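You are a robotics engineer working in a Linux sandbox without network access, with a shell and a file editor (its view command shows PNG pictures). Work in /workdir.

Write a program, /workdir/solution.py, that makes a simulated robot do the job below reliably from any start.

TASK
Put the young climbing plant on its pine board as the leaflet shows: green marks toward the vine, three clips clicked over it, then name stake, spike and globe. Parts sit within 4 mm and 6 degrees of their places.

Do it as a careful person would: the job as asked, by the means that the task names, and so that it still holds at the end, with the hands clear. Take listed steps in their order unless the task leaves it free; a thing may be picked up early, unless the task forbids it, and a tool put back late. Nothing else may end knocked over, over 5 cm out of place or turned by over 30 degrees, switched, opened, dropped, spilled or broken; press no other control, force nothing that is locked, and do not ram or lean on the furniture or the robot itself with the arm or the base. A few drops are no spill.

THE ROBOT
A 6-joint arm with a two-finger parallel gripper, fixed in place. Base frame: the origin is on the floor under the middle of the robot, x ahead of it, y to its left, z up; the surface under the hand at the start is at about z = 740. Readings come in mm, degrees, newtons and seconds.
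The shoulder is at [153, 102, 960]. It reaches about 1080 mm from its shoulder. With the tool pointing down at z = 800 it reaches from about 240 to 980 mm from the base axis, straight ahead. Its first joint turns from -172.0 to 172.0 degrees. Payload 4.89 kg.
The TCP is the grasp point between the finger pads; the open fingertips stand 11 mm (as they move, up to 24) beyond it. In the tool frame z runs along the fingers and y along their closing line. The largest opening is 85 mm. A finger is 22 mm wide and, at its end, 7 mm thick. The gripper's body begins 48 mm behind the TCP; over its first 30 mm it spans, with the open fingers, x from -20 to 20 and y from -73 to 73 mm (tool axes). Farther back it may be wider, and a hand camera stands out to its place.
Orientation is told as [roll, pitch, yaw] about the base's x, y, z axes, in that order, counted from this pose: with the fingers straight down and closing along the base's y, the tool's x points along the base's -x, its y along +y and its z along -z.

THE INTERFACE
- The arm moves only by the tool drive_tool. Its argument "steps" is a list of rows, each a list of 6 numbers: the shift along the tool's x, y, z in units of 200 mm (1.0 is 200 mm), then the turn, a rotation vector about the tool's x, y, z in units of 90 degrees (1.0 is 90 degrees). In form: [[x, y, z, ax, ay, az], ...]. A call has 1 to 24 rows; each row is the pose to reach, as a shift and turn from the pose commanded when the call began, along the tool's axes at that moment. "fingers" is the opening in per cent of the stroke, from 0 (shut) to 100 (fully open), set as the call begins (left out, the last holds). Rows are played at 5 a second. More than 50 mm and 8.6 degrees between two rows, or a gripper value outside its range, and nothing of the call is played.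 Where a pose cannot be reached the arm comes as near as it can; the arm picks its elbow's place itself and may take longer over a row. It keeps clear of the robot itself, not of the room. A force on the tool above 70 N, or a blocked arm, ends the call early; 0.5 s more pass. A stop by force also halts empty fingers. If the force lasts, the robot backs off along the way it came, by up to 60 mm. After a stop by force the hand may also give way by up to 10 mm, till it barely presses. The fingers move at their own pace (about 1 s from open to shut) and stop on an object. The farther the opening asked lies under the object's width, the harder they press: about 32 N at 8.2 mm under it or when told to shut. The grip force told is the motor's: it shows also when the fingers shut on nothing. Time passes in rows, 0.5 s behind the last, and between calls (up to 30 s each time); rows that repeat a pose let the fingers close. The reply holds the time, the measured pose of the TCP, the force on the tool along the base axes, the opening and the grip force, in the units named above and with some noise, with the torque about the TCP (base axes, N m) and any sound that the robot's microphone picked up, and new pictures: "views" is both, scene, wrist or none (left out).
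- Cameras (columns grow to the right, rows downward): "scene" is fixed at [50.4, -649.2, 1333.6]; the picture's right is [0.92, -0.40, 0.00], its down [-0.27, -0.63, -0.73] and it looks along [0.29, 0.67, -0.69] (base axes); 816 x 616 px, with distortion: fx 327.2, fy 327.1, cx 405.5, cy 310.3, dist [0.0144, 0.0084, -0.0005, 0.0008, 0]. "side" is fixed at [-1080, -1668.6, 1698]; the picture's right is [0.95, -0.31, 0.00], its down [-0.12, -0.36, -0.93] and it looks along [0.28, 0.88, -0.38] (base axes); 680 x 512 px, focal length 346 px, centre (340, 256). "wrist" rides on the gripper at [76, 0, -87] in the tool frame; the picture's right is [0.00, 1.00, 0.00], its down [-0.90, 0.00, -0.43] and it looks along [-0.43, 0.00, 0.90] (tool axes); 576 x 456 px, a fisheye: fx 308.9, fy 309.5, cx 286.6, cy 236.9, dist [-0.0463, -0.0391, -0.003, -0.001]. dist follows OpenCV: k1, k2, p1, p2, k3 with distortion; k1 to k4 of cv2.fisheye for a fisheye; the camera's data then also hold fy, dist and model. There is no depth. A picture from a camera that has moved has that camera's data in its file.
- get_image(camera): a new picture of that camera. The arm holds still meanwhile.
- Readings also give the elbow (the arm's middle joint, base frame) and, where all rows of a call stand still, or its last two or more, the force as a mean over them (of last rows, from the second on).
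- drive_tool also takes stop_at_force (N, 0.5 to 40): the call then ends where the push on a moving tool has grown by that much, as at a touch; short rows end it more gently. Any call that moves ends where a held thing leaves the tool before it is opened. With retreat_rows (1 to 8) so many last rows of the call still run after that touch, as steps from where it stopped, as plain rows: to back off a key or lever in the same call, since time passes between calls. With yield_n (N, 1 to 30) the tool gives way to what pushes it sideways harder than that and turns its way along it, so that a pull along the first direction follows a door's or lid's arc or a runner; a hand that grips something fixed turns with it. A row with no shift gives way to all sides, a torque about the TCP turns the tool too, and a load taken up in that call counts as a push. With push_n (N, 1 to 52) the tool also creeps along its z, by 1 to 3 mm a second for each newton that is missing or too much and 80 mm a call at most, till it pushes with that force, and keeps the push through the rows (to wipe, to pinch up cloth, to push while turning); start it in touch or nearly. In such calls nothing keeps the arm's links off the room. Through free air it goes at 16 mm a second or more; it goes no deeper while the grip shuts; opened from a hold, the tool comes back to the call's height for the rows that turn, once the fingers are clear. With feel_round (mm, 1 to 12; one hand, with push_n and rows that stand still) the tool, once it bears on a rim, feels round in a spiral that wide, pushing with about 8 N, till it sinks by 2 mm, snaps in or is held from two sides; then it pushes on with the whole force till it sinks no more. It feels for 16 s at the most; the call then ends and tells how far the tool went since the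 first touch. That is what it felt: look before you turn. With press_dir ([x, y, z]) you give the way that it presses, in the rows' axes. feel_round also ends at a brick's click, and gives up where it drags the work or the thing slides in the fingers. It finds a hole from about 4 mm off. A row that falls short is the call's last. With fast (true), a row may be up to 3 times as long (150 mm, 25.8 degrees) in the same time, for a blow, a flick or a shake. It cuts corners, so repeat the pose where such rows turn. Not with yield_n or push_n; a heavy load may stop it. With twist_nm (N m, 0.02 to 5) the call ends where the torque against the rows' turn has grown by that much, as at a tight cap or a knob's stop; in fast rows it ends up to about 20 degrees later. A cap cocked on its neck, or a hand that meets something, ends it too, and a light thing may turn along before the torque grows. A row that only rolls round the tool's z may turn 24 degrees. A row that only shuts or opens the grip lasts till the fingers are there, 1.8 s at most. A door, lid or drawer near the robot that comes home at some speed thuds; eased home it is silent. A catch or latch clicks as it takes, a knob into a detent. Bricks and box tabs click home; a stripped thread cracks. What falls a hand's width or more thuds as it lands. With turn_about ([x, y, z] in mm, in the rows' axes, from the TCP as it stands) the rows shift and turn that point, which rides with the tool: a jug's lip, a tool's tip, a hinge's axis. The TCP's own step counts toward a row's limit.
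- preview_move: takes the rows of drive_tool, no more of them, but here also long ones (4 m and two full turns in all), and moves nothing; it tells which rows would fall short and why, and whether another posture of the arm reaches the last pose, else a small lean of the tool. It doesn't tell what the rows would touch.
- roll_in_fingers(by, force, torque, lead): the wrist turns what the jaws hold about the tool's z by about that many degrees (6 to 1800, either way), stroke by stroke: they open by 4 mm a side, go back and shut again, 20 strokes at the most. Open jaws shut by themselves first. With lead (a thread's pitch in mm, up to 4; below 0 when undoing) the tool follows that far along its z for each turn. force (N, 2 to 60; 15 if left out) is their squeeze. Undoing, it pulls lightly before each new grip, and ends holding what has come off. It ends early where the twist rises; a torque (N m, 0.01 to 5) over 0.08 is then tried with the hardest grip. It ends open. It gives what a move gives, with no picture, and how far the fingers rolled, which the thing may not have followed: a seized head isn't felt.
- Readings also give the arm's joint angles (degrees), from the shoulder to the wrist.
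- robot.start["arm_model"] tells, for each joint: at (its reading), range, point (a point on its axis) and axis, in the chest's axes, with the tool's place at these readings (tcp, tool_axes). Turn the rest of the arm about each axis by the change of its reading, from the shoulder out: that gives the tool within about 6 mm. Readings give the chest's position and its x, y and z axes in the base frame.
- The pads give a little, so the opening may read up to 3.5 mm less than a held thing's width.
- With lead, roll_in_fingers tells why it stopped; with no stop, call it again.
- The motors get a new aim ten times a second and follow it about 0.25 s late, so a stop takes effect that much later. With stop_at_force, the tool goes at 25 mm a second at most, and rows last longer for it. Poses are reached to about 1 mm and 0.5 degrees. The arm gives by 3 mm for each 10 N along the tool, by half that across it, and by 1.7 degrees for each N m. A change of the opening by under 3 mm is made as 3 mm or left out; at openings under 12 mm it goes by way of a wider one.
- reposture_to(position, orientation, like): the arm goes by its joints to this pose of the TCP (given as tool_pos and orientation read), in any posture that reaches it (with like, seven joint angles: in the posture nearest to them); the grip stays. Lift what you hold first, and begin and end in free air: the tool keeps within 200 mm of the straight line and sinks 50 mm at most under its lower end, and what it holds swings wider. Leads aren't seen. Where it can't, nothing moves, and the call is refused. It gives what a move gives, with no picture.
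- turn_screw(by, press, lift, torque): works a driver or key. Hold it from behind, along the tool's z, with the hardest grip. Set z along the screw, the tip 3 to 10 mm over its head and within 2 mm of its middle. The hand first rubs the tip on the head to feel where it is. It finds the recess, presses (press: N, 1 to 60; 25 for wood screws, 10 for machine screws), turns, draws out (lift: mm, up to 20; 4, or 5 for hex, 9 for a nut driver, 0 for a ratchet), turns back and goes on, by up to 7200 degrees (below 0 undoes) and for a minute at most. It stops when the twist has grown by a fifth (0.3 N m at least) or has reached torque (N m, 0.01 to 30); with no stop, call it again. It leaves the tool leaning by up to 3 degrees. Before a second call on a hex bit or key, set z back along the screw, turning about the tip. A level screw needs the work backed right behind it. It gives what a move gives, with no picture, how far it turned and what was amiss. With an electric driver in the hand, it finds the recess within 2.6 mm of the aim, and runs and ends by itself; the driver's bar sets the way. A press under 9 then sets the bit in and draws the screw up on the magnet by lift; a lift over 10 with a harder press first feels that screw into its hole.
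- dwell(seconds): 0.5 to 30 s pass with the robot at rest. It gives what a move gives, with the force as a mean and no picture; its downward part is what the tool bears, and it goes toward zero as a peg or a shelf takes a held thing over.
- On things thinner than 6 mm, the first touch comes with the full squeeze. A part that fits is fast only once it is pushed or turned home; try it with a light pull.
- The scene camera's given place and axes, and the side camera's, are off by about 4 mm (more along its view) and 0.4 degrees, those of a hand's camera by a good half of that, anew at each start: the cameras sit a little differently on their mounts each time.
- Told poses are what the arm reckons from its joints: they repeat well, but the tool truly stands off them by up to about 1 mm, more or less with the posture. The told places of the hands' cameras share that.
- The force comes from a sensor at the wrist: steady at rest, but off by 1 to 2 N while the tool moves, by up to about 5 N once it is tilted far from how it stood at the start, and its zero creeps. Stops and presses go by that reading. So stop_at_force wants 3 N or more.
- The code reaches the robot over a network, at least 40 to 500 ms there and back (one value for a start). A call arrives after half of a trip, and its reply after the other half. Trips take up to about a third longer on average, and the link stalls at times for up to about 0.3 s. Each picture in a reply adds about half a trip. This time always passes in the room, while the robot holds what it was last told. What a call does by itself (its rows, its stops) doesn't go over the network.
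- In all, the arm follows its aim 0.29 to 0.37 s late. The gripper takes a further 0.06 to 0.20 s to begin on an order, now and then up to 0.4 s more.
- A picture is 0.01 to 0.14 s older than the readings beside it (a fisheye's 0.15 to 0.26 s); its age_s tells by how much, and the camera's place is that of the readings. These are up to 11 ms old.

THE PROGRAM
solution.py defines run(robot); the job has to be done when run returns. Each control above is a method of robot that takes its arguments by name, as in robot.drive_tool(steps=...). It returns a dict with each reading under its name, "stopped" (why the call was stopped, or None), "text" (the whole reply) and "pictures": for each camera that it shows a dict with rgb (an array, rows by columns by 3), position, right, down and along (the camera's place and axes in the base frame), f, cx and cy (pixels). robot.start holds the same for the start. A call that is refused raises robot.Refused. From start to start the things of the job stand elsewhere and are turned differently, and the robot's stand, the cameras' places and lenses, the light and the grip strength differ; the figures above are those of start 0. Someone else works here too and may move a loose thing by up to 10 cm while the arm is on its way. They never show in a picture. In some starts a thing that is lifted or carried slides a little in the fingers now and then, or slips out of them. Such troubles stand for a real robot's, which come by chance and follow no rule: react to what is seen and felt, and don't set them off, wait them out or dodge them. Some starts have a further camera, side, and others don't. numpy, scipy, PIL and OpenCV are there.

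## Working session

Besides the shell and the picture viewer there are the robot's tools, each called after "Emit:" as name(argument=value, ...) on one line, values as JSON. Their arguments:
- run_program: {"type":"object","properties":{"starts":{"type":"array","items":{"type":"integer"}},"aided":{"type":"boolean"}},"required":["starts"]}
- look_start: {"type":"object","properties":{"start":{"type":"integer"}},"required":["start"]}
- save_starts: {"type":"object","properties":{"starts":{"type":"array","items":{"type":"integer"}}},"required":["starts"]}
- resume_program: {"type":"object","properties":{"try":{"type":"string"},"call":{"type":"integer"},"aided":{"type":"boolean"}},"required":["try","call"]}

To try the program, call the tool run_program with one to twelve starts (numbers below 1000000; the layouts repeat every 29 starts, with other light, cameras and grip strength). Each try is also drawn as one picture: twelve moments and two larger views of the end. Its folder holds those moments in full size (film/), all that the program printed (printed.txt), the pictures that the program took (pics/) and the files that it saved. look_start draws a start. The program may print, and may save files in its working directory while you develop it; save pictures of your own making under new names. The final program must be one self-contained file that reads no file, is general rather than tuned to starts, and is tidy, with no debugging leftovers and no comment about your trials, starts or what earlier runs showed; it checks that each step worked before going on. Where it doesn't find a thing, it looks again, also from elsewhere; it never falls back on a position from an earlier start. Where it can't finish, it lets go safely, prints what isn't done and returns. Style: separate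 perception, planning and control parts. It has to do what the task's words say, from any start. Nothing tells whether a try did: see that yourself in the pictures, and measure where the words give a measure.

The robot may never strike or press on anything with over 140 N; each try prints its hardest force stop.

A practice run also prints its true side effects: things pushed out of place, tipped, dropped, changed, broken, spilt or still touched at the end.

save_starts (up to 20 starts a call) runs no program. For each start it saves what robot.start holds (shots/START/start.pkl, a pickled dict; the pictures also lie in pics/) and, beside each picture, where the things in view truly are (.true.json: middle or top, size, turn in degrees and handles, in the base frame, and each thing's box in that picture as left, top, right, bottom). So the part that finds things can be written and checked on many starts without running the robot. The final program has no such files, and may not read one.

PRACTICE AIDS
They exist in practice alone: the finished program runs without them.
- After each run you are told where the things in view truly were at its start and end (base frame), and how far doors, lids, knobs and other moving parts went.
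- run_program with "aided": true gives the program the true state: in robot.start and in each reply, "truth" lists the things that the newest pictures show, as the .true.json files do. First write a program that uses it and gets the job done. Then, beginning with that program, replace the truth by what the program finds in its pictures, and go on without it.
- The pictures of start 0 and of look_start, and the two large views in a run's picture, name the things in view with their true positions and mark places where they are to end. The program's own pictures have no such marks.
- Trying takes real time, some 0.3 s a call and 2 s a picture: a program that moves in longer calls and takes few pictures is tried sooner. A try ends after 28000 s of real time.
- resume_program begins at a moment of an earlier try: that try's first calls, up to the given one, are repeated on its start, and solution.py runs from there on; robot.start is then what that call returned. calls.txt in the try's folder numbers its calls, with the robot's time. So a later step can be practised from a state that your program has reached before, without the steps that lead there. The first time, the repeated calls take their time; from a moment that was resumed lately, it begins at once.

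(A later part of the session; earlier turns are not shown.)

Emit:
run_program(starts=[1000,1001,1002], aided=false)

```text
start 1000: the program ran to its end; ended at 900 s after 375 calls; force stops 0; side effects: none; picture: runs/077_start1000/film.png
truly, at the start (base frame, mm): filled nursery pot middle [575.0, -260.0, 811.0], turned -90.0 degrees; notched pine board middle [420.0, -50.0, 767.0], turned 0.0 degrees; young climbing plant middle [568.0, -10.0, 918.0], turned -90.0 degrees; white name stake middle [438.0, -610.0, 797.0], turned -90.0 degrees; clay watering spike middle [450.0, -717.0, 754.0], turned -176.0 degrees; blue watering globe middle [569.0, -598.0, 797.0], turned 139.0 degrees; green vine clip middle [478.0, -409.0, 756.0], turned -13.0 degrees; green vine clip middle [513.0, -499.0, 756.0], turned 96.0 degrees; green vine clip middle [396.0, -441.0, 756.0], turned 164.0 degrees; staking kit board middle [530.0, -260.0, 761.0], turned -90.0 degrees
truly, at the end (base frame, mm): filled nursery pot middle [576.0, -262.0, 811.0], turned -33.0 degrees; notched pine board middle [592.0, -236.0, 979.0], turned -33.0 degrees; young climbing plant middle [571.0, -268.0, 980.0], turned -34.0 degrees; white name stake middle [518.0, -263.0, 868.0], turned -33.0 degrees; clay watering spike middle [600.0, -311.0, 843.0], turned 26.0 degrees; blue watering globe middle [601.0, -311.0, 892.0], turned -124.0 degrees; green vine clip middle [585.0, -247.0, 924.0], turned -33.0 degrees; green vine clip middle [585.0, -247.0, 994.0], turned -33.0 degrees; green vine clip middle [585.0, -247.0, 1064.0], turned -33.0 degrees

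start 1001: the program ran to its end; ended at 788 s after 401 calls; force stops 0; side effects: none; picture: runs/077_start1001/film.png
truly, at the start (base frame, mm): filled nursery pot middle [674.0, 45.0, 811.0], turned -149.0 degrees; notched pine board middle [403.0, 49.0, 767.0], turned 45.0 degrees; young climbing plant middle [479.0, 182.0, 918.0], turned -45.0 degrees; white name stake middle [812.0, -334.0, 797.0], turned -45.0 degrees; clay watering spike middle [798.0, -78.0, 788.0], turned -110.0 degrees; blue watering globe middle [847.0, -246.0, 797.0], turned -129.0 degrees; green vine clip middle [753.0, -385.0, 754.0], turned 151.0 degrees; green vine clip middle [764.0, -229.0, 756.0], turned 124.0 degrees; green vine clip middle [877.0, -68.0, 756.0], turned 87.0 degrees; fern green pothos middle [618.0, 722.0, 838.0], turned 135.0 degrees
truly, at the end (base frame, mm): filled nursery pot middle [674.0, 46.0, 811.0], turned 6.0 degrees; notched pine board middle [671.0, 76.0, 979.0], turned 6.0 degrees; young climbing plant middle [674.0, 37.0, 980.0], turned 7.0 degrees; white name stake middle [630.0, 8.0, 868.0], turned 6.0 degrees; clay watering spike middle [724.0, 24.0, 843.0], turned -68.0 degrees; blue watering globe middle [724.0, 24.0, 892.0], turned -23.0 degrees; green vine clip middle [672.0, 63.0, 1064.0], turned 6.0 degrees; green vine clip middle [672.0, 63.0, 994.0], turned 6.0 degrees; green vine clip middle [672.0, 63.0, 924.0], turned 6.0 degrees

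start 1002: the program ran to its end; ended at 809 s after 338 calls; force stops 0; side effects: none; picture: runs/077_start1002/film.png
truly, at the start (base frame, mm): filled nursery pot middle [611.0, 248.0, 811.0], turned 168.0 degrees; notched pine board middle [330.0, 250.0, 767.0], turned 47.0 degrees; young climbing plant middle [401.0, 386.0, 918.0], turned -43.0 degrees; white name stake middle [755.0, -116.0, 797.0], turned -43.0 degrees; clay watering spike middle [659.0, 37.0, 788.0], turned -104.0 degrees; blue watering globe middle [836.0, -8.0, 797.0], turned 152.0 degrees; green vine clip middle [738.0, 34.0, 756.0], turned 60.0 degrees; green vine clip middle [544.0, 47.0, 756.0], turned -53.0 degrees; green vine clip middle [626.0, -64.0, 756.0], turned -61.0 degrees; staking kit board middle [559.0, 189.0, 761.0], turned -43.0 degrees
truly, at the end (base frame, mm): filled nursery pot middle [611.0, 249.0, 811.0], turned 24.0 degrees; notched pine board middle [598.0, 276.0, 979.0], turned 25.0 degrees; young climbing plant middle [615.0, 242.0, 980.0], turned 24.0 degrees; white name stake middle [582.0, 199.0, 868.0], turned 25.0 degrees; clay watering spike middle [666.0, 243.0, 843.0], turned 22.0 degrees; blue watering globe middle [666.0, 244.0, 892.0], turned -100.0 degrees; green vine clip middle [604.0, 264.0, 924.0], turned 25.0 degrees; green vine clip middle [604.0, 264.0, 994.0], turned 25.0 degrees; green vine clip middle [604.0, 264.0, 1064.0], turned 25.0 degrees
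truly, parts that move: mailer right front ear turns from 90 (shut) to 0 (open) degrees: -0 at the start, -0 to -0 on the way, -0 at the end; mailer right inner wall turns from 90 (shut) to 0 (open) degrees: 0 at the start, 0 to 0 on the way, 0 at the end; mailer right outer wall turns from 90 (shut) to 0 (open) degrees: -0 at the start, -0 to -0 on the way, -0 at the end; mailer left front ear turns from 90 (shut) to 0 (open) degrees: -0 at the start, -0 to -0 on the way, -0 at the end; mailer front wall turns from 90 (shut) to 0 (open) degrees: 0 at the start, 0 to 0 on the way, 0 at the end; mailer left inner wall turns from 90 (shut) to 0 (open) degrees: 0 at the start, 0 to 0 on the way, 0 at the end; mailer left outer wall turns from 90 (shut) to 0 (open) degrees: -0 at the start, -0 to -0 on the way, -0 at the end
```

```bash
cd /workdir; ls runs/077_start1000 runs/077_start1000/film; cat runs/077_start100*/printed.txt; grep -c snap runs/077_start100*/calls.txt; head -20 runs/077_start1000/calls.txt
```

```text
runs/077_start1000:
calls.txt
film
film.png
pics
printed.txt
solution.py

runs/077_start1000/film:
00_0s.png
01_54s.png
02_98s.png
03_127s.png
04_165s.png
05_206s.png
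06_297s.png
07_366s.png
08_459s.png
09_566s.png
10_786s.png
11_900s.png
runs/077_start1000/calls.txt:0
runs/077_start1001/calls.txt:0
runs/077_start1002/calls.txt:0
1 2.0 s drive_tool
2 4.5 s drive_tool
3 4.9 s get_image
4 14.9 s drive_tool
5 15.4 s get_image
6 18.0 s drive_tool
7 18.6 s get_image
8 21.2 s drive_tool
9 21.7 s get_image
10 24.4 s drive_tool
11 24.8 s get_image
12 49.0 s drive_tool
13 49.5 s get_image
14 53.7 s drive_tool
15 54.2 s get_image
16 59.7 s drive_tool
17 62.5 s drive_tool
18 63.0 s get_image
19 66.9 s drive_tool
20 69.4 s drive_tool
```

View /workdir/runs/077_start1000/film.png

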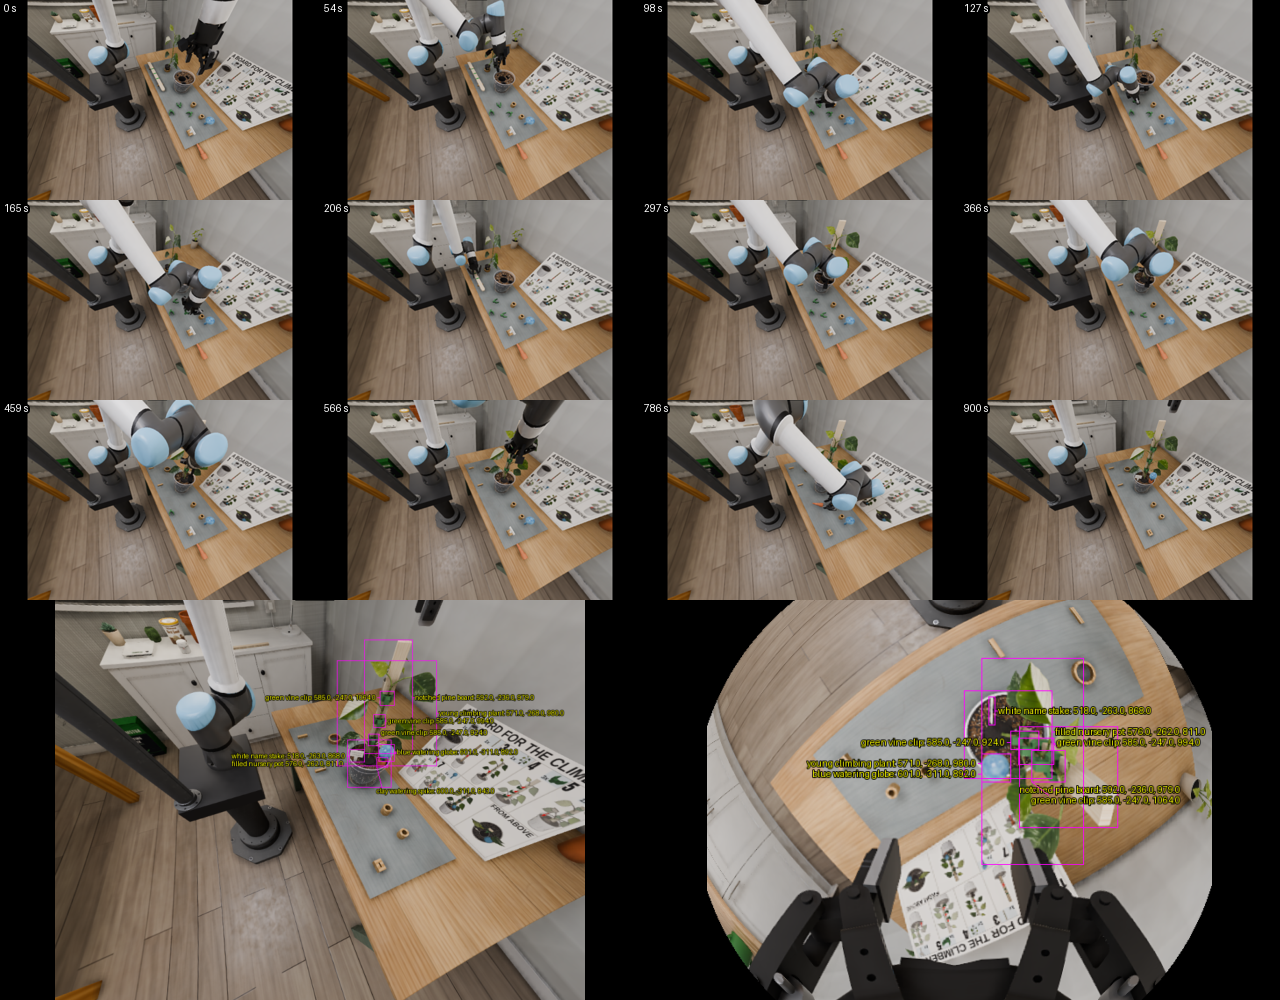

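```bash
cd /workdir; cat dev/mklog.py; cat dev/log.py; cat dev/lg.sh; python3 dev/mklog.py
```

```text
# mklog.py [run folder, step] [-x experiment]: solution.py with logging, optionally set to resume at a step
import sys,pickle,base64,glob
A=sys.argv[1:]; extra=''
if '-x' in A: i=A.index('-x'); extra=open(f'/workdir/dev/{A[i+1]}.py').read()+'\n'+'\n'.join(A[i+2:])+'\n'; A=A[:i]
s=''.join(open(f).read() for f in sorted(glob.glob('/workdir/src/*.py')))
open('/workdir/dev/full.py','w').write(s)
s+=open('/workdir/dev/log.py').read()
if A:
    m=pickle.load(open(f'/workdir/runs/{A[0]}/meta.pkl','rb')); k=A[1]
    st=m[int(k)]['state'] if k.isdigit() else m['step '+k]; print('resume at call',st['calls'])
    s+=f'STATE={base64.b64encode(pickle.dumps(st))!r}\n'
open('/workdir/solution.py','w').write(s+extra)

# ---------------------------------------------------------------- development logging
import pickle, sys, time, base64, traceback
np.set_printoptions(precision=1, suppress=True, linewidth=200)
class D: calls=0; truth=None; meta={}; job=None; t=0; fmax=0
KEY={'pot':('nursery',(0,0,62.5)),'board':('pine',(0,0,200)),'plant':('climbing',(8,0,169)),'stake':('name',(0,0,44)),'spike':('spike',(0,0,39)),'globe':('globe',(0,0,48)),'clip':('clip',(0,0,0))}
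def err(name,pose):
    k,c=KEY[kind_of(name)]; c=pose(c); T=[t for t in D.truth or [] if k in t['name']]
    if not T: return f'at{c.round(0)}'
    t=min(T,key=lambda t:np.linalg.norm(c-t['centre'])); e=c-t['centre']; kind=kind_of(name)
    yaw=wrap(pose.yaw-90-t['yaw']); tl=pose.tilt
    if kind=='board' and pose.tilt>45: yaw=wrap(bearing(pose.R[:,2])-90-t['yaw'])
    if kind in('board','clip'): tl=90-tl
    return f'e{e} y{(yaw+90)%180-90 if kind not in ROUND else 0:.1f} t{tl:.0f}/{t["tilt"]}'
def where(n=4,skip=2):
    f=sys._getframe(skip); out=[]
    while f:
        if f.f_code.co_name not in('w','<genexpr>','attempt','work','run','_run','play','picture','look','<module>') and 'solution' in f.f_code.co_filename: out.append(f.f_code.co_name)
        f=f.f_back
    return '<'.join(out[:n])
def L(*a): print(f'[{D.calls} {D.t:.0f}s]',*a,flush=True)
class Spy:
    def __init__(s,r): s.r=r; s.start=r.start; s.Refused=r.Refused
    def __getattr__(s,name):
        def w(**k):
            r=getattr(s.r,name)(**k); D.calls+=1; D.t=r.get('time_s',D.t)
            if name=='get_image' and k['camera']=='scene': L('SCENE',[(t['centre'],t['tilt']) for t in r.get('truth') or [] if 'climb' in t['name']])
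            elif name=='get_image':
                D.truth=r.get('truth'); j=D.job; rep={**j.arm.reply,**r}
                D.meta[D.calls]=dict(tool_pos=rep['tool_pos'],orientation=rep['orientation'],grip=rep['grip_width'],truth=D.truth,where=where(),state=state(j))
                pickle.dump(D.meta,open('meta.pkl','wb'))
            else:
                heard=[l for l in r['text'].splitlines() if l.startswith('heard')]; F=np.array(r['force'])
                if r['stopped'] or heard or 'stop_at_force' in k or ('fingers' in k and len(k.get('steps',()))==4) or np.linalg.norm(F-D.f0)>3.5:
                    L(' move',where(3),'F',F,'w',r['grip_width'],'g',r['grasp_force'],'p',r['tool_pos'],(r['stopped'] or '')[:70 if 'as much as' in (r['stopped'] or '') else 400],*heard)
                D.f0=F
            return r
        return w
D.f0=np.zeros(3)
def pk(P): return None if P is None else (P.p,P.R)
def up(x): return None if x is None else Pose(*x)
def state(j):
    s=j.scene; return dict(mat=pk(s.mat),leaflet=pk(s.leaflet),poses={k:pk(v) for k,v in s.poses.items()},potted=list(s.potted),held=s.held,hold=pk(s.hold),mount=pk(j.lens.mount),cast=j.lens.cast,done=list(j.done),hub=j.planner.kin.hub,aim=pk(j.arm.aim),hw=j.arm.empty_under,tab=(s.by_tab,pk(s.level_hold)),calls=D.calls)
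def spy(cls,name,report):
    old=getattr(cls,name)
    def w(s,*a,**k):
        r=old(s,*a,**k); report(s,r,*a,**k); return r
    setattr(cls,name,w)
_fit=fit_shape
def fit_shape(*a,**k):
    r=_fit(*a,**k); D.best=max(getattr(D,'best',(0,0)),(round(r.shares[-1],2),int(r.counts[-1]))); return r
def last():
    b=getattr(D,'best',0); D.best=(0,0); return f'{b[0]}/{b[1]}' if b else ''
spy(Scene,'track',lambda s,r,name,*a,**k:L('track',name,'ok' if r else 'NO',last(),err(name,s.poses[name]),where(2,3)))
spy(Scene,'find',lambda s,r,name,*a,**k:L('find',name,'ok' if r else 'NO',last(),err(name,s.poses[name]) if r else '',where(2,3)))
spy(Scene,'find_fallen',lambda s,r,name,*a,**k:L('FALLEN',name,'ok' if r else 'NO',last(),f'{s.shares[name]:.2f} '+err(name,s.poses[name])+f' up{s.poses[name].R[2].round(2).tolist()}' if r else '',where(2,3)))
def _weighed(s,r,v):
    d=D.hold.inverse()@s.hold; L('weigh',s.held,last(),err(s.held,v.tool@s.hold),'d',np.r_[d.p,vec_of(d.R)],where(2,3))
spy(Scene,'weigh',_weighed)
spy(Scene,'lifted',lambda s,r,n,h,t:setattr(D,'hold',h))
spy(Job,'sits',lambda s,r,name,*a:L('SITS',name,r,np.array(misfit(name,s.scene.poses)) if name in s.scene.poses else ''))
spy(Job,'find_bench',lambda s,r:L('mount',s.lens.mount.p,vec_of(s.lens.mount.R).round(2).tolist(),'leaflet',s.scene.leaflet and s.scene.mat.local(s.scene.leaflet.p),'mat',s.scene.mat.p,round(s.scene.mat.yaw,1)))
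_pick=Handler.pick
def pick(s,name,views,options):
    st,g,r=options[0]; G=GRASPS[kind_of(name)]; L('PICK',name,G.index(g) if g in G else f's{SHIFTING_GRASPS[kind_of(name)].index(g)}' if g in SHIFTING_GRASPS.get(kind_of(name),[]) else f'sr{last_resort_grasps(kind_of(name)).index(g)}',f'tilt {st.tilt:.0f} room {r:.0f}'); r=_pick(s,name,views,options); r or L('PICK FAILED'); return r
Handler.pick=pick
_attempt=Job.attempt
def attempt(s,label,*a):
    if label in s.done or ORDER and label not in ['look','pot']+ORDER: return
    D.meta['step '+label]=state(s); L('=====',label,f'cpu {time.process_time():.0f}')
    try: _attempt(s,label,*a)
    except Trouble:
        if not GOON or label in ('look','pot','board'): raise
        L('STEP FAILED',label); s.stand_clear()
Job.attempt=attempt
_init=Job.__init__
def init(s,robot):
    st=STATE and pickle.loads(base64.b64decode(STATE))
    if st: robot.start={**robot.start,'chest position':st['hub'],'arm_model':{'point':[np.zeros(3)]},'pictures':{'wrist':dict(position=Z,right=X,down=Y,along=Z)}}
    _init(s,robot); D.job=s
    if st:
        c=s.scene; c.mat=up(st['mat']); c.leaflet=up(st.get('leaflet')); c.poses={k:up(v) for k,v in st['poses'].items()}; c.potted=st['potted']; c.shares={k:1.0 for k in PARTS}; c.held=st['held']; c.hold=D.hold=up(st['hold']); c.by_tab,c.level_hold=st.get('tab',(0,None))[0],up(st.get('tab',(0,None))[1])
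        s.lens.mount=up(st['mount']); s.lens.cast=st['cast']; s.done=st['done']; s.arm.aim=up(st['aim']); s.arm.empty_under=st['hw']; D.calls=st['calls']
Job.__init__=init
_run=run
def run(robot):
    try: _run(Spy(robot))
    except Exception: traceback.print_exc(file=sys.stdout)
    pickle.dump(D.meta,open('meta.pkl','wb')); L('END',f'cpu {time.process_time():.0f}'); print(' '*1900)
STATE=None; GOON=False; ORDER=None; DROPS={}
_play=Arm.play
_lma=leaves_move_along
def leaves_move_along(*a):
    r=_lma(*a); L('HANGS',r); return r
def play(s,poses,step=49.0,**k):
    k['step']=step
    j=D.job; name=j.scene.held; caller=sys._getframe(1).f_code.co_name; above=sys._getframe(2).f_code.co_name
    spec=DROPS.get(name) and DROPS[name][0]
    if spec=='r': spec=DROPS[name][0]=float(np.random.default_rng(int(abs(s.robot.start['tool_pos'][0])*10)+PARTS.index(name)).choice([0,0,.2,.4,.6,.8,1]))
    if spec is not None and spec!=[] and s.empty_under is not None and (spec==0 and (caller,above)==('line','pick') or spec>0 and (caller,above)==('travel','seat')):
        DROPS[name].pop(0); n=len(poses) if spec==0 else max(1,round(spec*len(poses))); _play(s,poses[:n],**k); L('FORCED DROP',name,s.aim.p)
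        e,s.empty_under=s.empty_under,None; _play(s,[s.aim]*3,fingers=min(100,(s.opening+16)/.85)); s.empty_under=None; raise Dropped('forced')
    return _play(s,poses,**k)
Arm.play=play

#!/bin/bash
# lg.sh RUN [from to]: the log without the routine lines
python3 - "$@" <<'P'
import sys,glob,re
for d in sorted(glob.glob(f'/workdir/runs/{sys.argv[1]}'+('' if 'start' in sys.argv[1] else '*'))):
    print('##',d.split('/')[-1]); lo,hi=(int(sys.argv[2]),int(sys.argv[3])) if len(sys.argv)>3 else (None,None)
    for l in open(d+'/printed.txt'):
        l=l.rstrip(); m=re.match(r'\[(\d+) ',l)
        if lo is not None:
            if m: k=int(m.group(1))
            if lo<=k<=hi: print(l[:150])
            continue
        e=re.search(r'e\[([^\]]*)\] y(-?[\d.]+)',l); big=e and (max(abs(float(x)) for x in e.group(1).split())>(3.2 if 'plant' not in l else 5) or abs(float(e.group(2)))>3)
        odd=' move ' in l and (('heard' in l and 'snap' not in l) or ('stopped' in l and 'insert' not in l))
        if not m or big or odd or re.search(r' NO |FAILED|SITS.*False|END|PICK .* s\d',l): print(l[:150])
P
```

Emit:
run_program(starts=[112,113,114,115,116,117,118,119,120,121,122,123], aided=true)

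```text
start 112: the program ran to its end; ended at 773 s after 375 calls; force stops 0; side effects: none; picture: runs/078_start112/film.png
truly, at the start (base frame, mm): filled nursery pot middle [746.0, -59.0, 811.0], turned -17.0 degrees; notched pine board middle [459.0, 8.0, 767.0], turned 44.0 degrees; young climbing plant middle [538.0, 139.0, 918.0], turned -46.0 degrees; white name stake middle [859.0, -384.0, 797.0], turned -46.0 degrees; clay watering spike middle [595.0, -185.0, 788.0], turned 149.0 degrees; blue watering globe middle [971.0, -240.0, 797.0], turned -70.0 degrees; green vine clip middle [638.0, -230.0, 756.0], turned 37.0 degrees; green vine clip middle [864.0, -453.0, 756.0], turned -126.0 degrees; green vine clip middle [930.0, -177.0, 756.0], turned 92.0 degrees; staking kit board middle [683.0, -67.0, 761.0], turned -46.0 degrees
truly, at the end (base frame, mm): filled nursery pot middle [748.0, -62.0, 811.0], turned -6.0 degrees; notched pine board middle [751.0, -32.0, 979.0], turned -6.0 degrees; young climbing plant middle [748.0, -70.0, 980.0], turned -7.0 degrees; white name stake middle [699.0, -90.0, 868.0], turned -5.0 degrees; clay watering spike middle [792.0, -94.0, 843.0], turned -77.0 degrees; blue watering globe middle [793.0, -93.0, 892.0], turned -6.0 degrees; green vine clip middle [749.0, -45.0, 924.0], turned -6.0 degrees; green vine clip middle [749.0, -45.0, 1064.0], turned -6.0 degrees; green vine clip middle [749.0, -45.0, 994.0], turned -6.0 degrees
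sert<seat F [ 1.   0.1 -1.2] w 47.6 g 11.5 p [787.7, -104.0, 943.3] 
[371 764s]  move line<insert<seat F [1.5 0.6 0.2] w 47.6 g 12.3 p [787.8, -103.6, 919.8] stopped in row 8: the force on the tool changed by as much as was aske
[372 766s]  move grip<release<insert F [ 1.3  0.7 -0.5] w 56.7 g 0.0 p [787.8, -103.7, 919.8] 
[374 768s] track pot ok 0.97/51 e[ 0.2  1.2 -0.1] y0.9 t0/0 sits<seat
[374 768s] track spike ok 0.97/35 e[ 0.9  1.3 -2. ] y0.0 t1/0 sits<seat
[374 768s] track globe ok 0.82/119 e[ 1.5  2.6 -1.4] y0.0 t3/0 sits<seat
[374 768s] SITS globe True [1.  2.8]
[375 773s] END cpu 116

start 113: the program ran to its end; ended at 633 s after 272 calls; force stops 0; side effects: none; picture: runs/078_start113/film.png
truly, at the start (base frame, mm): filled nursery pot middle [583.0, -202.0, 811.0], turned 138.0 degrees; notched pine board middle [415.0, 42.0, 767.0], turned 2.0 degrees; young climbing plant middle [561.0, 87.0, 918.0], turned -88.0 degrees; white name stake middle [452.0, -517.0, 797.0], turned -88.0 degrees; clay watering spike middle [572.0, -396.0, 788.0], turned 4.0 degrees; blue watering globe middle [527.0, -568.0, 797.0], turned 133.0 degrees; green vine clip middle [446.0, -422.0, 756.0], turned -81.0 degrees; green vine clip middle [490.0, -368.0, 756.0], turned 27.0 degrees; green vine clip middle [407.0, -547.0, 756.0], turned -168.0 degrees
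truly, at the end (base frame, mm): filled nursery pot middle [577.0, -184.0, 811.0], turned -37.0 degrees; notched pine board middle [595.0, -161.0, 979.0], turned -37.0 degrees; young climbing plant middle [572.0, -191.0, 980.0], turned -42.0 degrees; white name stake middle [451.0, -517.0, 797.0], turned -88.0 degrees; clay watering spike middle [572.0, -396.0, 788.0], turned 4.0 degrees; blue watering globe middle [528.0, -568.0, 797.0], turned 133.0 degrees; green vine clip middle [587.0, -172.0, 994.0], turned -36.0 degrees; green vine clip middle [588.0, -171.0, 924.0], turned -37.0 degrees; green vine clip middle [407.0, -546.0, 756.0], turned -168.0 degrees
truly, parts that move: mailer right front ear turns from 90 (shut) to 0 (open) degrees: -0 at the start, -0 to -0 on the way, -0 at the end; mailer right inner wall turns from 90 (shut) to 0 (open) degrees: 0 at the start, 0 to 0 on the way, 0 at the end; mailer right outer wall turns from 90 (shut) to 0 (open) degrees: -0 at the start, -0 to -0 on the way, -0 at the end; mailer front wall turns from 90 (shut) to 0 (open) degrees: 0 at the start, 0 to 0 on the way, 0 at the end; mailer left front ear turns from 90 (shut) to 0 (open) degrees: -0 at the start, -0 to -0 on the way, -0 at the end; mailer left inner wall turns from 90 (shut) to 0 (open) degrees: 0 at the start, 0 to 0 on the way, 0 at the end; mailer left outer wall turns from 90 (shut) to 0 (open) degrees: -0 at the start, -0 to -0 on the way, -0 at the end
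 y0.4 t0/0 look_closely<locate
[258 578s]  move grip<travel<click F [ 0.2  0.9 -0.7] w 64.0 g 0.1 p [511.7, -218.7, 936.3] 
[259 587s]  move travel<click<fit_clip F [-0.7 -2.1 -2.5] w 64.0 g 0.1 p [577.3, -168.3, 1289.0] 
clip 2: the arm was held up
[264 605s] track pot ok 0.89/158 e[0.7 0.4 0.9] y0.3 t0/0 look_closely<locate
[266 609s] track pot ok 0.87/186 e[ 0.7 -0.1  1.2] y0.3 t0/0 look_closely<locate
[267 611s]  move grip<travel<click F [ 0.5  0.6 -0.9] w 64.0 g 0.1 p [512.0, -219.2, 937.2] 
clip 2: the arm was held up
Not done: clip 2, clip 3, stake, spike, globe
[272 633s] END cpu 128

start 114: the program ran to its end; ended at 679 s after 337 calls; force stops 0; side effects: none; picture: runs/078_start114/film.png
truly, at the start (base frame, mm): filled nursery pot middle [760.0, 1.0, 811.0], turned -127.0 degrees; notched pine board middle [496.0, 23.0, 767.0], turned 45.0 degrees; young climbing plant middle [572.0, 157.0, 918.0], turned -45.0 degrees; white name stake middle [907.0, -358.0, 797.0], turned -45.0 degrees; clay watering spike middle [908.0, -110.0, 788.0], turned -72.0 degrees; blue watering globe middle [897.0, -227.0, 797.0], turned 168.0 degrees; green vine clip middle [793.0, -256.0, 756.0], turned -103.0 degrees; green vine clip middle [601.0, -155.0, 755.0], turned -72.0 degrees; green vine clip middle [794.0, -156.0, 756.0], turned -48.0 degrees; staking kit board middle [723.0, -46.0, 761.0], turned -45.0 degrees
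truly, at the end (base frame, mm): filled nursery pot middle [760.0, 4.0, 811.0], turned 3.0 degrees; notched pine board middle [758.0, 34.0, 979.0], turned 3.0 degrees; young climbing plant middle [761.0, -5.0, 980.0], turned 4.0 degrees; white name stake middle [715.0, -31.0, 868.0], turned 3.0 degrees; clay watering spike middle [808.0, -21.0, 843.0], turned -14.0 degrees; blue watering globe middle [809.0, -20.0, 892.0], turned -89.0 degrees; green vine clip middle [759.0, 21.0, 924.0], turned 3.0 degrees; green vine clip middle [759.0, 21.0, 1064.0], turned 3.0 degrees; green vine clip middle [759.0, 21.0, 994.0], turned 3.0 degrees
sert<seat F [-0.5  0.3 -1.6] w 47.7 g 16.7 p [803.9, -34.2, 944.0] 
[333 670s]  move line<insert<seat F [-0.9  0.3 -0.2] w 47.7 g 16.3 p [804.5, -33.6, 920.7] stopped in row 8: the force on the tool changed by as much as was aske
[334 672s]  move grip<release<insert F [-1.   0.5 -0.8] w 56.3 g 0.0 p [804.5, -33.6, 920.8] 
[336 674s] track pot ok 0.92/51 e[-0.2  0.2  0.1] y0.9 t0/0 sits<seat
[336 674s] track spike ok 0.94/35 e[ 0.4 -0.5 -0.9] y0.0 t0/0 sits<seat
[336 674s] track globe ok 0.89/116 e[ 0.1  2.2 -0.6] y0.0 t4/0 sits<seat
[336 674s] SITS globe True [0.6 4. ]
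[337 679s] END cpu 114

start 115: the program ran to its end; ended at 785 s after 380 calls; force stops 0; side effects: none; picture: runs/078_start115/film.png
truly, at the start (base frame, mm): filled nursery pot middle [595.0, 246.0, 811.0], turned 28.0 degrees; notched pine board middle [332.0, 262.0, 767.0], turned 45.0 degrees; young climbing plant middle [409.0, 395.0, 918.0], turned -45.0 degrees; white name stake middle [741.0, -122.0, 797.0], turned -45.0 degrees; clay watering spike middle [671.0, -4.0, 788.0], turned 36.0 degrees; blue watering globe middle [862.0, -11.0, 797.0], turned 81.0 degrees; green vine clip middle [794.0, -136.0, 756.0], turned -164.0 degrees; green vine clip middle [752.0, 120.0, 756.0], turned -105.0 degrees; green vine clip middle [624.0, 79.0, 756.0], turned 57.0 degrees; staking kit board middle [559.0, 191.0, 761.0], turned -45.0 degrees
truly, at the end (base frame, mm): filled nursery pot middle [591.0, 249.0, 811.0], turned 23.0 degrees; notched pine board middle [580.0, 276.0, 979.0], turned 24.0 degrees; young climbing plant middle [594.0, 241.0, 980.0], turned 26.0 degrees; white name stake middle [562.0, 200.0, 868.0], turned 23.0 degrees; clay watering spike middle [646.0, 242.0, 843.0], turned 165.0 degrees; blue watering globe middle [646.0, 242.0, 892.0], turned -175.0 degrees; green vine clip middle [585.0, 264.0, 1064.0], turned 24.0 degrees; green vine clip middle [585.0, 264.0, 994.0], turned 24.0 degrees; green vine clip middle [585.0, 264.0, 924.0], turned 24.0 degrees
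ert<seat F [ 2.2 -0.4  1.6] w 47.7 g 13.7 p [645.2, 230.1, 946.3] 
[376 776s]  move line<insert<seat F [ 1.9 -0.1  2.8] w 47.7 g 13.4 p [645.2, 230.4, 921.5] stopped in row 8: the force on the tool changed by as much as was aske
[377 778s]  move grip<release<insert F [ 1.8 -0.2  1.8] w 57.0 g 0.1 p [645.2, 230.4, 921.5] 
[379 780s] track pot ok 0.86/51 e[ 0.6  3.9 -0.7] y-3.0 t0/0 sits<seat
[379 780s] track spike ok 0.93/42 e[ 0.1 -0.3 -1.1] y0.0 t1/0 sits<seat
[379 780s] track globe ok 0.89/115 e[-0.1  2.6 -0.9] y0.0 t3/0 sits<seat
[379 780s] SITS globe True [0.5 3.1]
[380 785s] END cpu 130

start 116: the program ran to its end; ended at 761 s after 357 calls; force stops 0; side effects: none; picture: runs/078_start116/film.png
truly, at the start (base frame, mm): filled nursery pot middle [581.0, -280.0, 811.0], turned -91.0 degrees; notched pine board middle [431.0, -67.0, 767.0], turned -1.0 degrees; young climbing plant middle [580.0, -30.0, 918.0], turned -91.0 degrees; white name stake middle [435.0, -627.0, 797.0], turned -91.0 degrees; clay watering spike middle [668.0, -481.0, 788.0], turned 149.0 degrees; blue watering globe middle [529.0, -553.0, 797.0], turned -31.0 degrees; green vine clip middle [478.0, -397.0, 756.0], turned -158.0 degrees; green vine clip middle [482.0, -484.0, 756.0], turned -44.0 degrees; green vine clip middle [366.0, -450.0, 754.0], turned -92.0 degrees
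truly, at the end (base frame, mm): filled nursery pot middle [582.0, -282.0, 811.0], turned -33.0 degrees; notched pine board middle [598.0, -256.0, 979.0], turned -33.0 degrees; young climbing plant middle [578.0, -289.0, 980.0], turned -32.0 degrees; white name stake middle [524.0, -284.0, 868.0], turned -33.0 degrees; clay watering spike middle [607.0, -330.0, 843.0], turned -142.0 degrees; blue watering globe middle [607.0, -330.0, 892.0], turned 66.0 degrees; green vine clip middle [591.0, -267.0, 924.0], turned -33.0 degrees; green vine clip middle [591.0, -267.0, 994.0], turned -33.0 degrees; green vine clip middle [591.0, -267.0, 1064.0], turned -33.0 degrees
truly, parts that move: mailer right front ear turns from 90 (shut) to 0 (open) degrees: -0 at the start, -0 to -0 on the way, -0 at the end; mailer front wall turns from 90 (shut) to 0 (open) degrees: 0 at the start, 0 to 0 on the way, 0 at the end; mailer right outer wall turns from 90 (shut) to 0 (open) degrees: -0 at the start, -0 to -0 on the way, -0 at the end; mailer left front ear turns from 90 (shut) to 0 (open) degrees: -0 at the start, -0 to -0 on the way, -0 at the end; mailer left inner wall turns from 90 (shut) to 0 (open) degrees: 0 at the start, 0 to 0 on the way, 0 at the end; mailer right inner wall turns from 90 (shut) to 0 (open) degrees: 0 at the start, 0 to 0 on the way, 0 at the end
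nsert<seat F [-0.6  0.7 -2.5] w 47.6 g 19.3 p [597.9, -335.9, 946.4] 
[353 752s]  move line<insert<seat F [-0.6  0.8 -1.4] w 47.6 g 19.1 p [597.2, -336.1, 922.3] stopped in row 9: the force on the tool changed by as much as was aske
[354 754s]  move grip<release<insert F [-0.6  0.9 -1.7] w 56.4 g 0.0 p [597.2, -336.1, 922.3] 
[356 756s] track pot ok 0.96/55 e[1.5 1.9 1.2] y0.8 t0/0 sits<seat
[356 756s] track spike ok 0.9/42 e[ 1.   0.7 -0.4] y0.0 t0/0 sits<seat
[356 756s] track globe ok 0.82/116 e[ 2.4  2.3 -0. ] y0.0 t2/0 sits<seat
[356 756s] SITS globe True [0.4 2.4]
[357 761s] END cpu 137

start 117: the program ran to its end; ended at 685 s after 332 calls; force stops 0; side effects: none; picture: runs/078_start117/film.png
truly, at the start (base frame, mm): filled nursery pot middle [784.0, 34.0, 811.0], turned 38.0 degrees; notched pine board middle [480.0, 125.0, 767.0], turned 44.0 degrees; young climbing plant middle [559.0, 256.0, 918.0], turned -46.0 degrees; white name stake middle [883.0, -265.0, 797.0], turned -46.0 degrees; clay watering spike middle [833.0, -85.0, 788.0], turned -22.0 degrees; blue watering globe middle [978.0, -77.0, 797.0], turned -19.0 degrees; green vine clip middle [619.0, -83.0, 756.0], turned -108.0 degrees; green vine clip middle [889.0, -312.0, 756.0], turned 103.0 degrees; green vine clip middle [879.0, -123.0, 756.0], turned -48.0 degrees; staking kit board middle [705.0, 50.0, 761.0], turned -46.0 degrees
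truly, at the end (base frame, mm): filled nursery pot middle [780.0, 40.0, 811.0], turned 15.0 degrees; notched pine board middle [772.0, 68.0, 979.0], turned 16.0 degrees; young climbing plant middle [783.0, 32.0, 980.0], turned 16.0 degrees; white name stake middle [744.0, -5.0, 868.0], turned 15.0 degrees; clay watering spike middle [833.0, 25.0, 843.0], turned 34.0 degrees; blue watering globe middle [833.0, 25.0, 892.0], turned 50.0 degrees; green vine clip middle [776.0, 55.0, 924.0], turned 16.0 degrees; green vine clip middle [776.0, 55.0, 1064.0], turned 16.0 degrees; green vine clip middle [776.0, 55.0, 994.0], turned 16.0 degrees
truly, parts that move: mailer left front ear turns from 90 (shut) to 0 (open) degrees: -0 at the start, -0 to -0 on the way, -0 at the end; mailer front wall turns from 90 (shut) to 0 (open) degrees: 0 at the start, 0 to 0 on the way, 0 at the end; mailer right front ear turns from 90 (shut) to 0 (open) degrees: -0 at the start, -0 to -0 on the way, -0 at the end
ine<insert<seat F [ 0.1 -1.5  1.6] w 47.6 g 12.9 p [831.8, 13.0, 945.6] 
[328 676s]  move line<insert<seat F [-0.8 -1.8  4.2] w 47.6 g 13.4 p [831.9, 13.1, 921.2] stopped in row 9: the force on the tool changed by as much as was aske
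[329 678s]  move grip<release<insert F [-0.8 -2.   3.1] w 56.8 g 0.1 p [831.9, 13.1, 921.3] 
[331 680s] track pot ok 0.95/52 e[0.2 0.7 0.4] y0.7 t0/0 sits<seat
[331 680s] track spike ok 0.98/42 e[ 0.4  1.1 -1.3] y0.0 t0/0 sits<seat
[331 680s] track globe ok 0.85/116 e[ 0.1  2.7 -1. ] y0.0 t2/0 sits<seat
[331 680s] SITS globe True [0.5 1.8]
[332 685s] END cpu 113

start 118: the program ran to its end; ended at 835 s after 402 calls; force stops 0; side effects: none; picture: runs/078_start118/film.png
truly, at the start (base frame, mm): filled nursery pot middle [774.0, -78.0, 811.0], turned -164.0 degrees; notched pine board middle [433.0, 13.0, 767.0], turned 45.0 degrees; young climbing plant middle [510.0, 146.0, 918.0], turned -45.0 degrees; white name stake middle [838.0, -373.0, 797.0], turned -45.0 degrees; clay watering spike middle [585.0, -175.0, 788.0], turned 84.0 degrees; blue watering globe middle [896.0, -190.0, 797.0], turned 61.0 degrees; green vine clip middle [790.0, -277.0, 756.0], turned 67.0 degrees; green vine clip middle [814.0, -414.0, 756.0], turned 107.0 degrees; green vine clip middle [734.0, -355.0, 756.0], turned 28.0 degrees; staking kit board middle [658.0, -59.0, 761.0], turned -45.0 degrees
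truly, at the end (base frame, mm): filled nursery pot middle [774.0, -79.0, 811.0], turned -6.0 degrees; notched pine board middle [777.0, -49.0, 979.0], turned -6.0 degrees; young climbing plant middle [772.0, -87.0, 980.0], turned -6.0 degrees; white name stake middle [724.0, -106.0, 868.0], turned -6.0 degrees; clay watering spike middle [818.0, -111.0, 843.0], turned -138.0 degrees; blue watering globe middle [819.0, -111.0, 892.0], turned 94.0 degrees; green vine clip middle [775.0, -62.0, 924.0], turned -6.0 degrees; green vine clip middle [775.0, -62.0, 1064.0], turned -6.0 degrees; green vine clip middle [775.0, -62.0, 994.0], turned -6.0 degrees
truly, parts that move: mailer right front ear turns from 90 (shut) to 0 (open) degrees: -0 at the start, -0 to -0 on the way, -0 at the end; mailer left front ear turns from 90 (shut) to 0 (open) degrees: -0 at the start, -0 to -0 on the way, -0 at the end; mailer front wall turns from 90 (shut) to 0 (open) degrees: 0 at the start, 0 to 0 on the way, 0 at the end
t<seat F [ 0.8  2.3 -1.7] w 47.7 g 21.0 p [813.1, -121.2, 947.5] 
[398 826s]  move line<insert<seat F [ 1.4  2.5 -0.2] w 47.7 g 20.7 p [813.2, -120.5, 923.1] stopped in row 8: the force on the tool changed by as much as was aske
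[399 828s]  move grip<release<insert F [ 0.9  2.5 -0.8] w 56.3 g 0.1 p [813.2, -120.5, 923.2] 
[401 830s] track pot ok 0.91/53 e[ 0.2  1.2 -0.4] y0.4 t0/0 sits<seat
[401 830s] track spike ok 0.93/44 e[ 0.3 -0.6 -1.5] y0.0 t1/0 sits<seat
[401 830s] track globe ok 0.85/115 e[ 1.1  2.1 -1.4] y0.0 t3/0 sits<seat
[401 830s] SITS globe True [1.  3.5]
[402 835s] END cpu 132

start 119: the program ran to its end; ended at 1139 s after 676 calls; force stops 0; side effects: none; picture: runs/078_start119/film.png
truly, at the start (base frame, mm): filled nursery pot middle [750.0, -71.0, 811.0], turned -47.0 degrees; notched pine board middle [494.0, -23.0, 767.0], turned 43.0 degrees; young climbing plant middle [575.0, 107.0, 918.0], turned -47.0 degrees; white name stake middle [889.0, -421.0, 797.0], turned -47.0 degrees; clay watering spike middle [724.0, -247.0, 788.0], turned -77.0 degrees; blue watering globe middle [1012.0, -259.0, 797.0], turned -60.0 degrees; green vine clip middle [834.0, -290.0, 756.0], turned 177.0 degrees; green vine clip middle [826.0, -434.0, 756.0], turned 152.0 degrees; green vine clip middle [857.0, -125.0, 756.0], turned 171.0 degrees; staking kit board middle [717.0, -102.0, 761.0], turned -47.0 degrees
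truly, at the end (base frame, mm): filled nursery pot middle [769.0, 90.0, 811.0], turned 16.0 degrees; notched pine board middle [781.0, 140.0, 974.0], turned 16.0 degrees; young climbing plant middle [792.0, 105.0, 978.0], turned 22.0 degrees; white name stake middle [887.0, -421.0, 797.0], turned -47.0 degrees; clay watering spike middle [724.0, -247.0, 788.0], turned -77.0 degrees; blue watering globe middle [1012.0, -258.0, 797.0], turned -60.0 degrees; green vine clip middle [850.0, -294.0, 756.0], turned -49.0 degrees; green vine clip middle [826.0, -434.0, 756.0], turned 152.0 degrees; green vine clip middle [772.0, -73.0, 756.0], turned -96.0 degrees
1123s] weigh clip 1 0/0 e[ 0.7 -0.7  1.3] y-0.4 t76/83 d [ 0.   0.  -8.7  0.  13.8  0. ] put_down<set_aside
[669 1125s] weigh clip 1 0/0 e[-1.5  0.3  9.9] y-0.3 t76/97 d [ 0.   0.  -0.2  0.   0.   0. ] put_down<set_aside
[673 1132s]  move line<put_down<set_aside F [0.8 1.8 0.4] w 12.2 g 44.1 p [742.6, -70.5, 787.5] stopped in row 7: the force on the tool changed by as much as was aske
[674 1134s]  move grip<release<put_down F [0.9 1.6 0.1] w 27.0 g 0.0 p [742.6, -70.5, 787.6] 
[676 1139s]  move rise<stand_clear F [-1.2  0.5  0.6] w 27.0 g 0.0 p [614.7, -57.4, 1260.1] 
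[676 1139s] END cpu 160

start 120: the program ran to its end; ended at 770 s after 372 calls; force stops 0; side effects: none; picture: runs/078_start120/film.png
truly, at the start (base frame, mm): filled nursery pot middle [750.0, 17.0, 811.0], turned 151.0 degrees; notched pine board middle [469.0, 30.0, 767.0], turned 47.0 degrees; young climbing plant middle [540.0, 166.0, 918.0], turned -43.0 degrees; white name stake middle [893.0, -336.0, 797.0], turned -43.0 degrees; clay watering spike middle [558.0, -117.0, 788.0], turned 123.0 degrees; blue watering globe middle [977.0, -239.0, 797.0], turned 144.0 degrees; green vine clip middle [954.0, -84.0, 756.0], turned -118.0 degrees; green vine clip middle [802.0, -313.0, 756.0], turned 47.0 degrees; green vine clip middle [847.0, -379.0, 756.0], turned 159.0 degrees
truly, at the end (base frame, mm): filled nursery pot middle [748.0, 17.0, 811.0], turned 17.0 degrees; notched pine board middle [740.0, 45.0, 979.0], turned 17.0 degrees; young climbing plant middle [751.0, 9.0, 980.0], turned 17.0 degrees; white name stake middle [713.0, -28.0, 868.0], turned 17.0 degrees; clay watering spike middle [802.0, 4.0, 843.0], turned -75.0 degrees; blue watering globe middle [802.0, 4.0, 892.0], turned -115.0 degrees; green vine clip middle [743.0, 33.0, 924.0], turned 17.0 degrees; green vine clip middle [743.0, 33.0, 1064.0], turned 17.0 degrees; green vine clip middle [743.0, 33.0, 994.0], turned 17.0 degrees
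<insert<seat F [ 1.7 -1.   0.1] w 47.5 g 25.4 p [801.3, -8.4, 944.2] 
[368 759s]  move line<insert<seat F [ 1.5 -1.3  2.2] w 47.5 g 26.0 p [801.5, -8.0, 920.1] stopped in row 9: the force on the tool changed by as much as was aske
[369 761s]  move grip<release<insert F [ 1.7 -1.2  1.6] w 56.3 g 0.1 p [801.5, -8.0, 920.1] 
[371 763s] track pot ok 0.94/58 e[ 0.3  0.5 -0.2] y0.8 t0/0 sits<seat
[371 763s] track spike ok 0.92/40 e[ 0.2  0.5 -1.2] y0.0 t0/0 sits<seat
[371 763s] track globe ok 0.82/116 e[ 0.7  2.9 -1. ] y0.0 t2/0 sits<seat
[371 763s] SITS globe True [0.7 2.5]
[372 770s] END cpu 120

start 121: the program ran to its end; ended at 728 s after 348 calls; force stops 0; side effects: none; picture: runs/078_start121/film.png
truly, at the start (base frame, mm): filled nursery pot middle [697.0, -25.0, 811.0], turned -45.0 degrees; notched pine board middle [438.0, 14.0, 767.0], turned 45.0 degrees; young climbing plant middle [515.0, 147.0, 918.0], turned -45.0 degrees; white name stake middle [847.0, -369.0, 797.0], turned -45.0 degrees; clay watering spike middle [799.0, -98.0, 788.0], turned 156.0 degrees; blue watering globe middle [977.0, -310.0, 797.0], turned 99.0 degrees; green vine clip middle [698.0, -287.0, 756.0], turned -72.0 degrees; green vine clip middle [532.0, 8.0, 756.0], turned -76.0 degrees; green vine clip middle [724.0, -360.0, 752.0], turned 45.0 degrees; staking kit board middle [665.0, -57.0, 761.0], turned -45.0 degrees
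truly, at the end (base frame, mm): filled nursery pot middle [697.0, -25.0, 811.0], turned 0.0 degrees; notched pine board middle [697.0, 5.0, 979.0], turned 1.0 degrees; young climbing plant middle [696.0, -33.0, 980.0], turned 0.0 degrees; white name stake middle [649.0, -58.0, 868.0], turned 0.0 degrees; clay watering spike middle [744.0, -52.0, 843.0], turned 147.0 degrees; blue watering globe middle [744.0, -52.0, 892.0], turned -177.0 degrees; green vine clip middle [697.0, -8.0, 994.0], turned 1.0 degrees; green vine clip middle [697.0, -7.0, 924.0], turned 1.0 degrees; green vine clip middle [697.0, -8.0, 1064.0], turned 1.0 degrees
nsert<seat F [-0.4  1.1 -1.6] w 47.6 g 11.9 p [740.0, -64.2, 943.3] 
[344 718s]  move line<insert<seat F [-0.6  0.8 -1. ] w 47.6 g 12.1 p [739.7, -64.4, 919.9] stopped in row 9: the force on the tool changed by as much as was aske
[345 720s]  move grip<release<insert F [-0.6  1.2 -1.1] w 56.8 g 0.1 p [739.7, -64.3, 919.9] 
[347 722s] track pot ok 0.92/51 e[-0.3  1.2  0.6] y0.8 t0/0 sits<seat
[347 722s] track spike ok 1.0/36 e[ 0.4  0.1 -1.2] y0.0 t0/0 sits<seat
[347 722s] track globe ok 0.83/115 e[ 0.6  1.8 -0.8] y0.0 t2/0 sits<seat
[347 722s] SITS globe True [0.6 1.8]
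[348 728s] END cpu 146

start 122: the program ran to its end; ended at 691 s after 354 calls; force stops 0; side effects: none; picture: runs/078_start122/film.png
truly, at the start (base frame, mm): filled nursery pot middle [764.0, 0.0, 811.0], turned -60.0 degrees; notched pine board middle [489.0, 28.0, 767.0], turned 45.0 degrees; young climbing plant middle [566.0, 160.0, 918.0], turned -45.0 degrees; white name stake middle [896.0, -358.0, 797.0], turned -45.0 degrees; clay watering spike middle [831.0, -245.0, 788.0], turned -160.0 degrees; blue watering globe middle [991.0, -139.0, 797.0], turned -108.0 degrees; green vine clip middle [531.0, 92.0, 756.0], turned 109.0 degrees; green vine clip middle [786.0, -165.0, 756.0], turned 110.0 degrees; green vine clip middle [889.0, -62.0, 756.0], turned -165.0 degrees; staking kit board middle [715.0, -44.0, 761.0], turned -45.0 degrees
truly, at the end (base frame, mm): filled nursery pot middle [765.0, 3.0, 811.0], turned 2.0 degrees; notched pine board middle [764.0, 33.0, 979.0], turned 2.0 degrees; young climbing plant middle [765.0, -6.0, 980.0], turned 3.0 degrees; white name stake middle [720.0, -32.0, 868.0], turned 2.0 degrees; clay watering spike middle [814.0, -23.0, 843.0], turned -57.0 degrees; blue watering globe middle [814.0, -22.0, 892.0], turned -66.0 degrees; green vine clip middle [764.0, 20.0, 1064.0], turned 2.0 degrees; green vine clip middle [764.0, 20.0, 994.0], turned 2.0 degrees; green vine clip middle [764.0, 20.0, 924.0], turned 2.0 degrees
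truly, parts that move: mailer right front ear turns from 90 (shut) to 0 (open) degrees: -0 at the start, -0 to -0 on the way, -0 at the end; mailer right inner wall turns from 90 (shut) to 0 (open) degrees: 0 at the start, 0 to 0 on the way, 0 at the end; mailer right outer wall turns from 90 (shut) to 0 (open) degrees: -0 at the start, -0 to -0 on the way, -0 at the end; mailer front wall turns from 90 (shut) to 0 (open) degrees: 0 at the start, 0 to 0 on the way, 0 at the end; mailer left front ear turns from 90 (shut) to 0 (open) degrees: -0 at the start, -0 to -0 on the way, -0 at the end
nsert<seat F [-0.7  0.6 -3.2] w 47.6 g 19.8 p [809.5, -33.1, 943.9] 
[350 681s]  move line<insert<seat F [-1.   0.6 -1.4] w 47.6 g 20.1 p [809.6, -33.0, 920.7] stopped in row 8: the force on the tool changed by as much as was aske
[351 683s]  move grip<release<insert F [-1.3  0.3 -2.1] w 56.4 g 0.1 p [809.6, -33.0, 920.7] 
[353 686s] track pot ok 0.94/52 e[-0.7  1.5  0.5] y1.7 t0/0 sits<seat
[353 686s] track spike ok 1.0/35 e[-0.2  1.6 -1. ] y0.0 t1/0 sits<seat
[353 686s] track globe ok 0.88/119 e[ 1.   2.7 -0.5] y0.0 t3/0 sits<seat
[353 686s] SITS globe True [1.  2.6]
[354 691s] END cpu 111

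start 123: the program ran to its end; ended at 855 s after 379 calls; force stops 0; side effects: none; picture: runs/078_start123/film.png
truly, at the start (base frame, mm): filled nursery pot middle [740.0, -162.0, 811.0], turned -19.0 degrees; notched pine board middle [578.0, 91.0, 767.0], turned 0.0 degrees; young climbing plant middle [727.0, 130.0, 918.0], turned -90.0 degrees; white name stake middle [593.0, -470.0, 797.0], turned -90.0 degrees; clay watering spike middle [579.0, -165.0, 788.0], turned 159.0 degrees; blue watering globe middle [688.0, -514.0, 797.0], turned 46.0 degrees; green vine clip middle [599.0, -530.0, 756.0], turned 22.0 degrees; green vine clip middle [621.0, -386.0, 756.0], turned -77.0 degrees; green vine clip middle [579.0, -336.0, 756.0], turned -170.0 degrees; staking kit board middle [687.0, -120.0, 761.0], turned -90.0 degrees
truly, at the end (base frame, mm): filled nursery pot middle [740.0, -163.0, 811.0], turned -14.0 degrees; notched pine board middle [747.0, -134.0, 979.0], turned -13.0 degrees; young climbing plant middle [738.0, -171.0, 980.0], turned -14.0 degrees; white name stake middle [687.0, -184.0, 868.0], turned -14.0 degrees; clay watering spike middle [780.0, -201.0, 843.0], turned 166.0 degrees; blue watering globe middle [780.0, -201.0, 892.0], turned 147.0 degrees; green vine clip middle [744.0, -147.0, 1064.0], turned -13.0 degrees; green vine clip middle [744.0, -147.0, 994.0], turned -13.0 degrees; green vine clip middle [744.0, -147.0, 924.0], turned -13.0 degrees
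insert<seat F [-0.4 -2.3 -0.3] w 47.6 g 25.0 p [773.3, -210.7, 943.6] 
[375 845s]  move line<insert<seat F [ 0.6 -2.4  1.2] w 47.6 g 25.1 p [773.2, -210.5, 919.6] stopped in row 8: the force on the tool changed by as much as was aske
[376 847s]  move grip<release<insert F [ 0.3 -2.3  0.4] w 56.3 g 0.1 p [773.2, -210.5, 919.6] 
[378 849s] track pot ok 0.92/53 e[ 0.4  0.9 -0.2] y1.0 t0/0 sits<seat
[378 849s] track spike ok 0.8/40 e[0.4 0.5 0.9] y0.0 t0/0 sits<seat
[378 849s] track globe ok 0.9/115 e[ 2.   2.5 -1. ] y0.0 t3/0 sits<seat
[378 849s] SITS globe True [1.9 2.8]
[379 855s] END cpu 114
```

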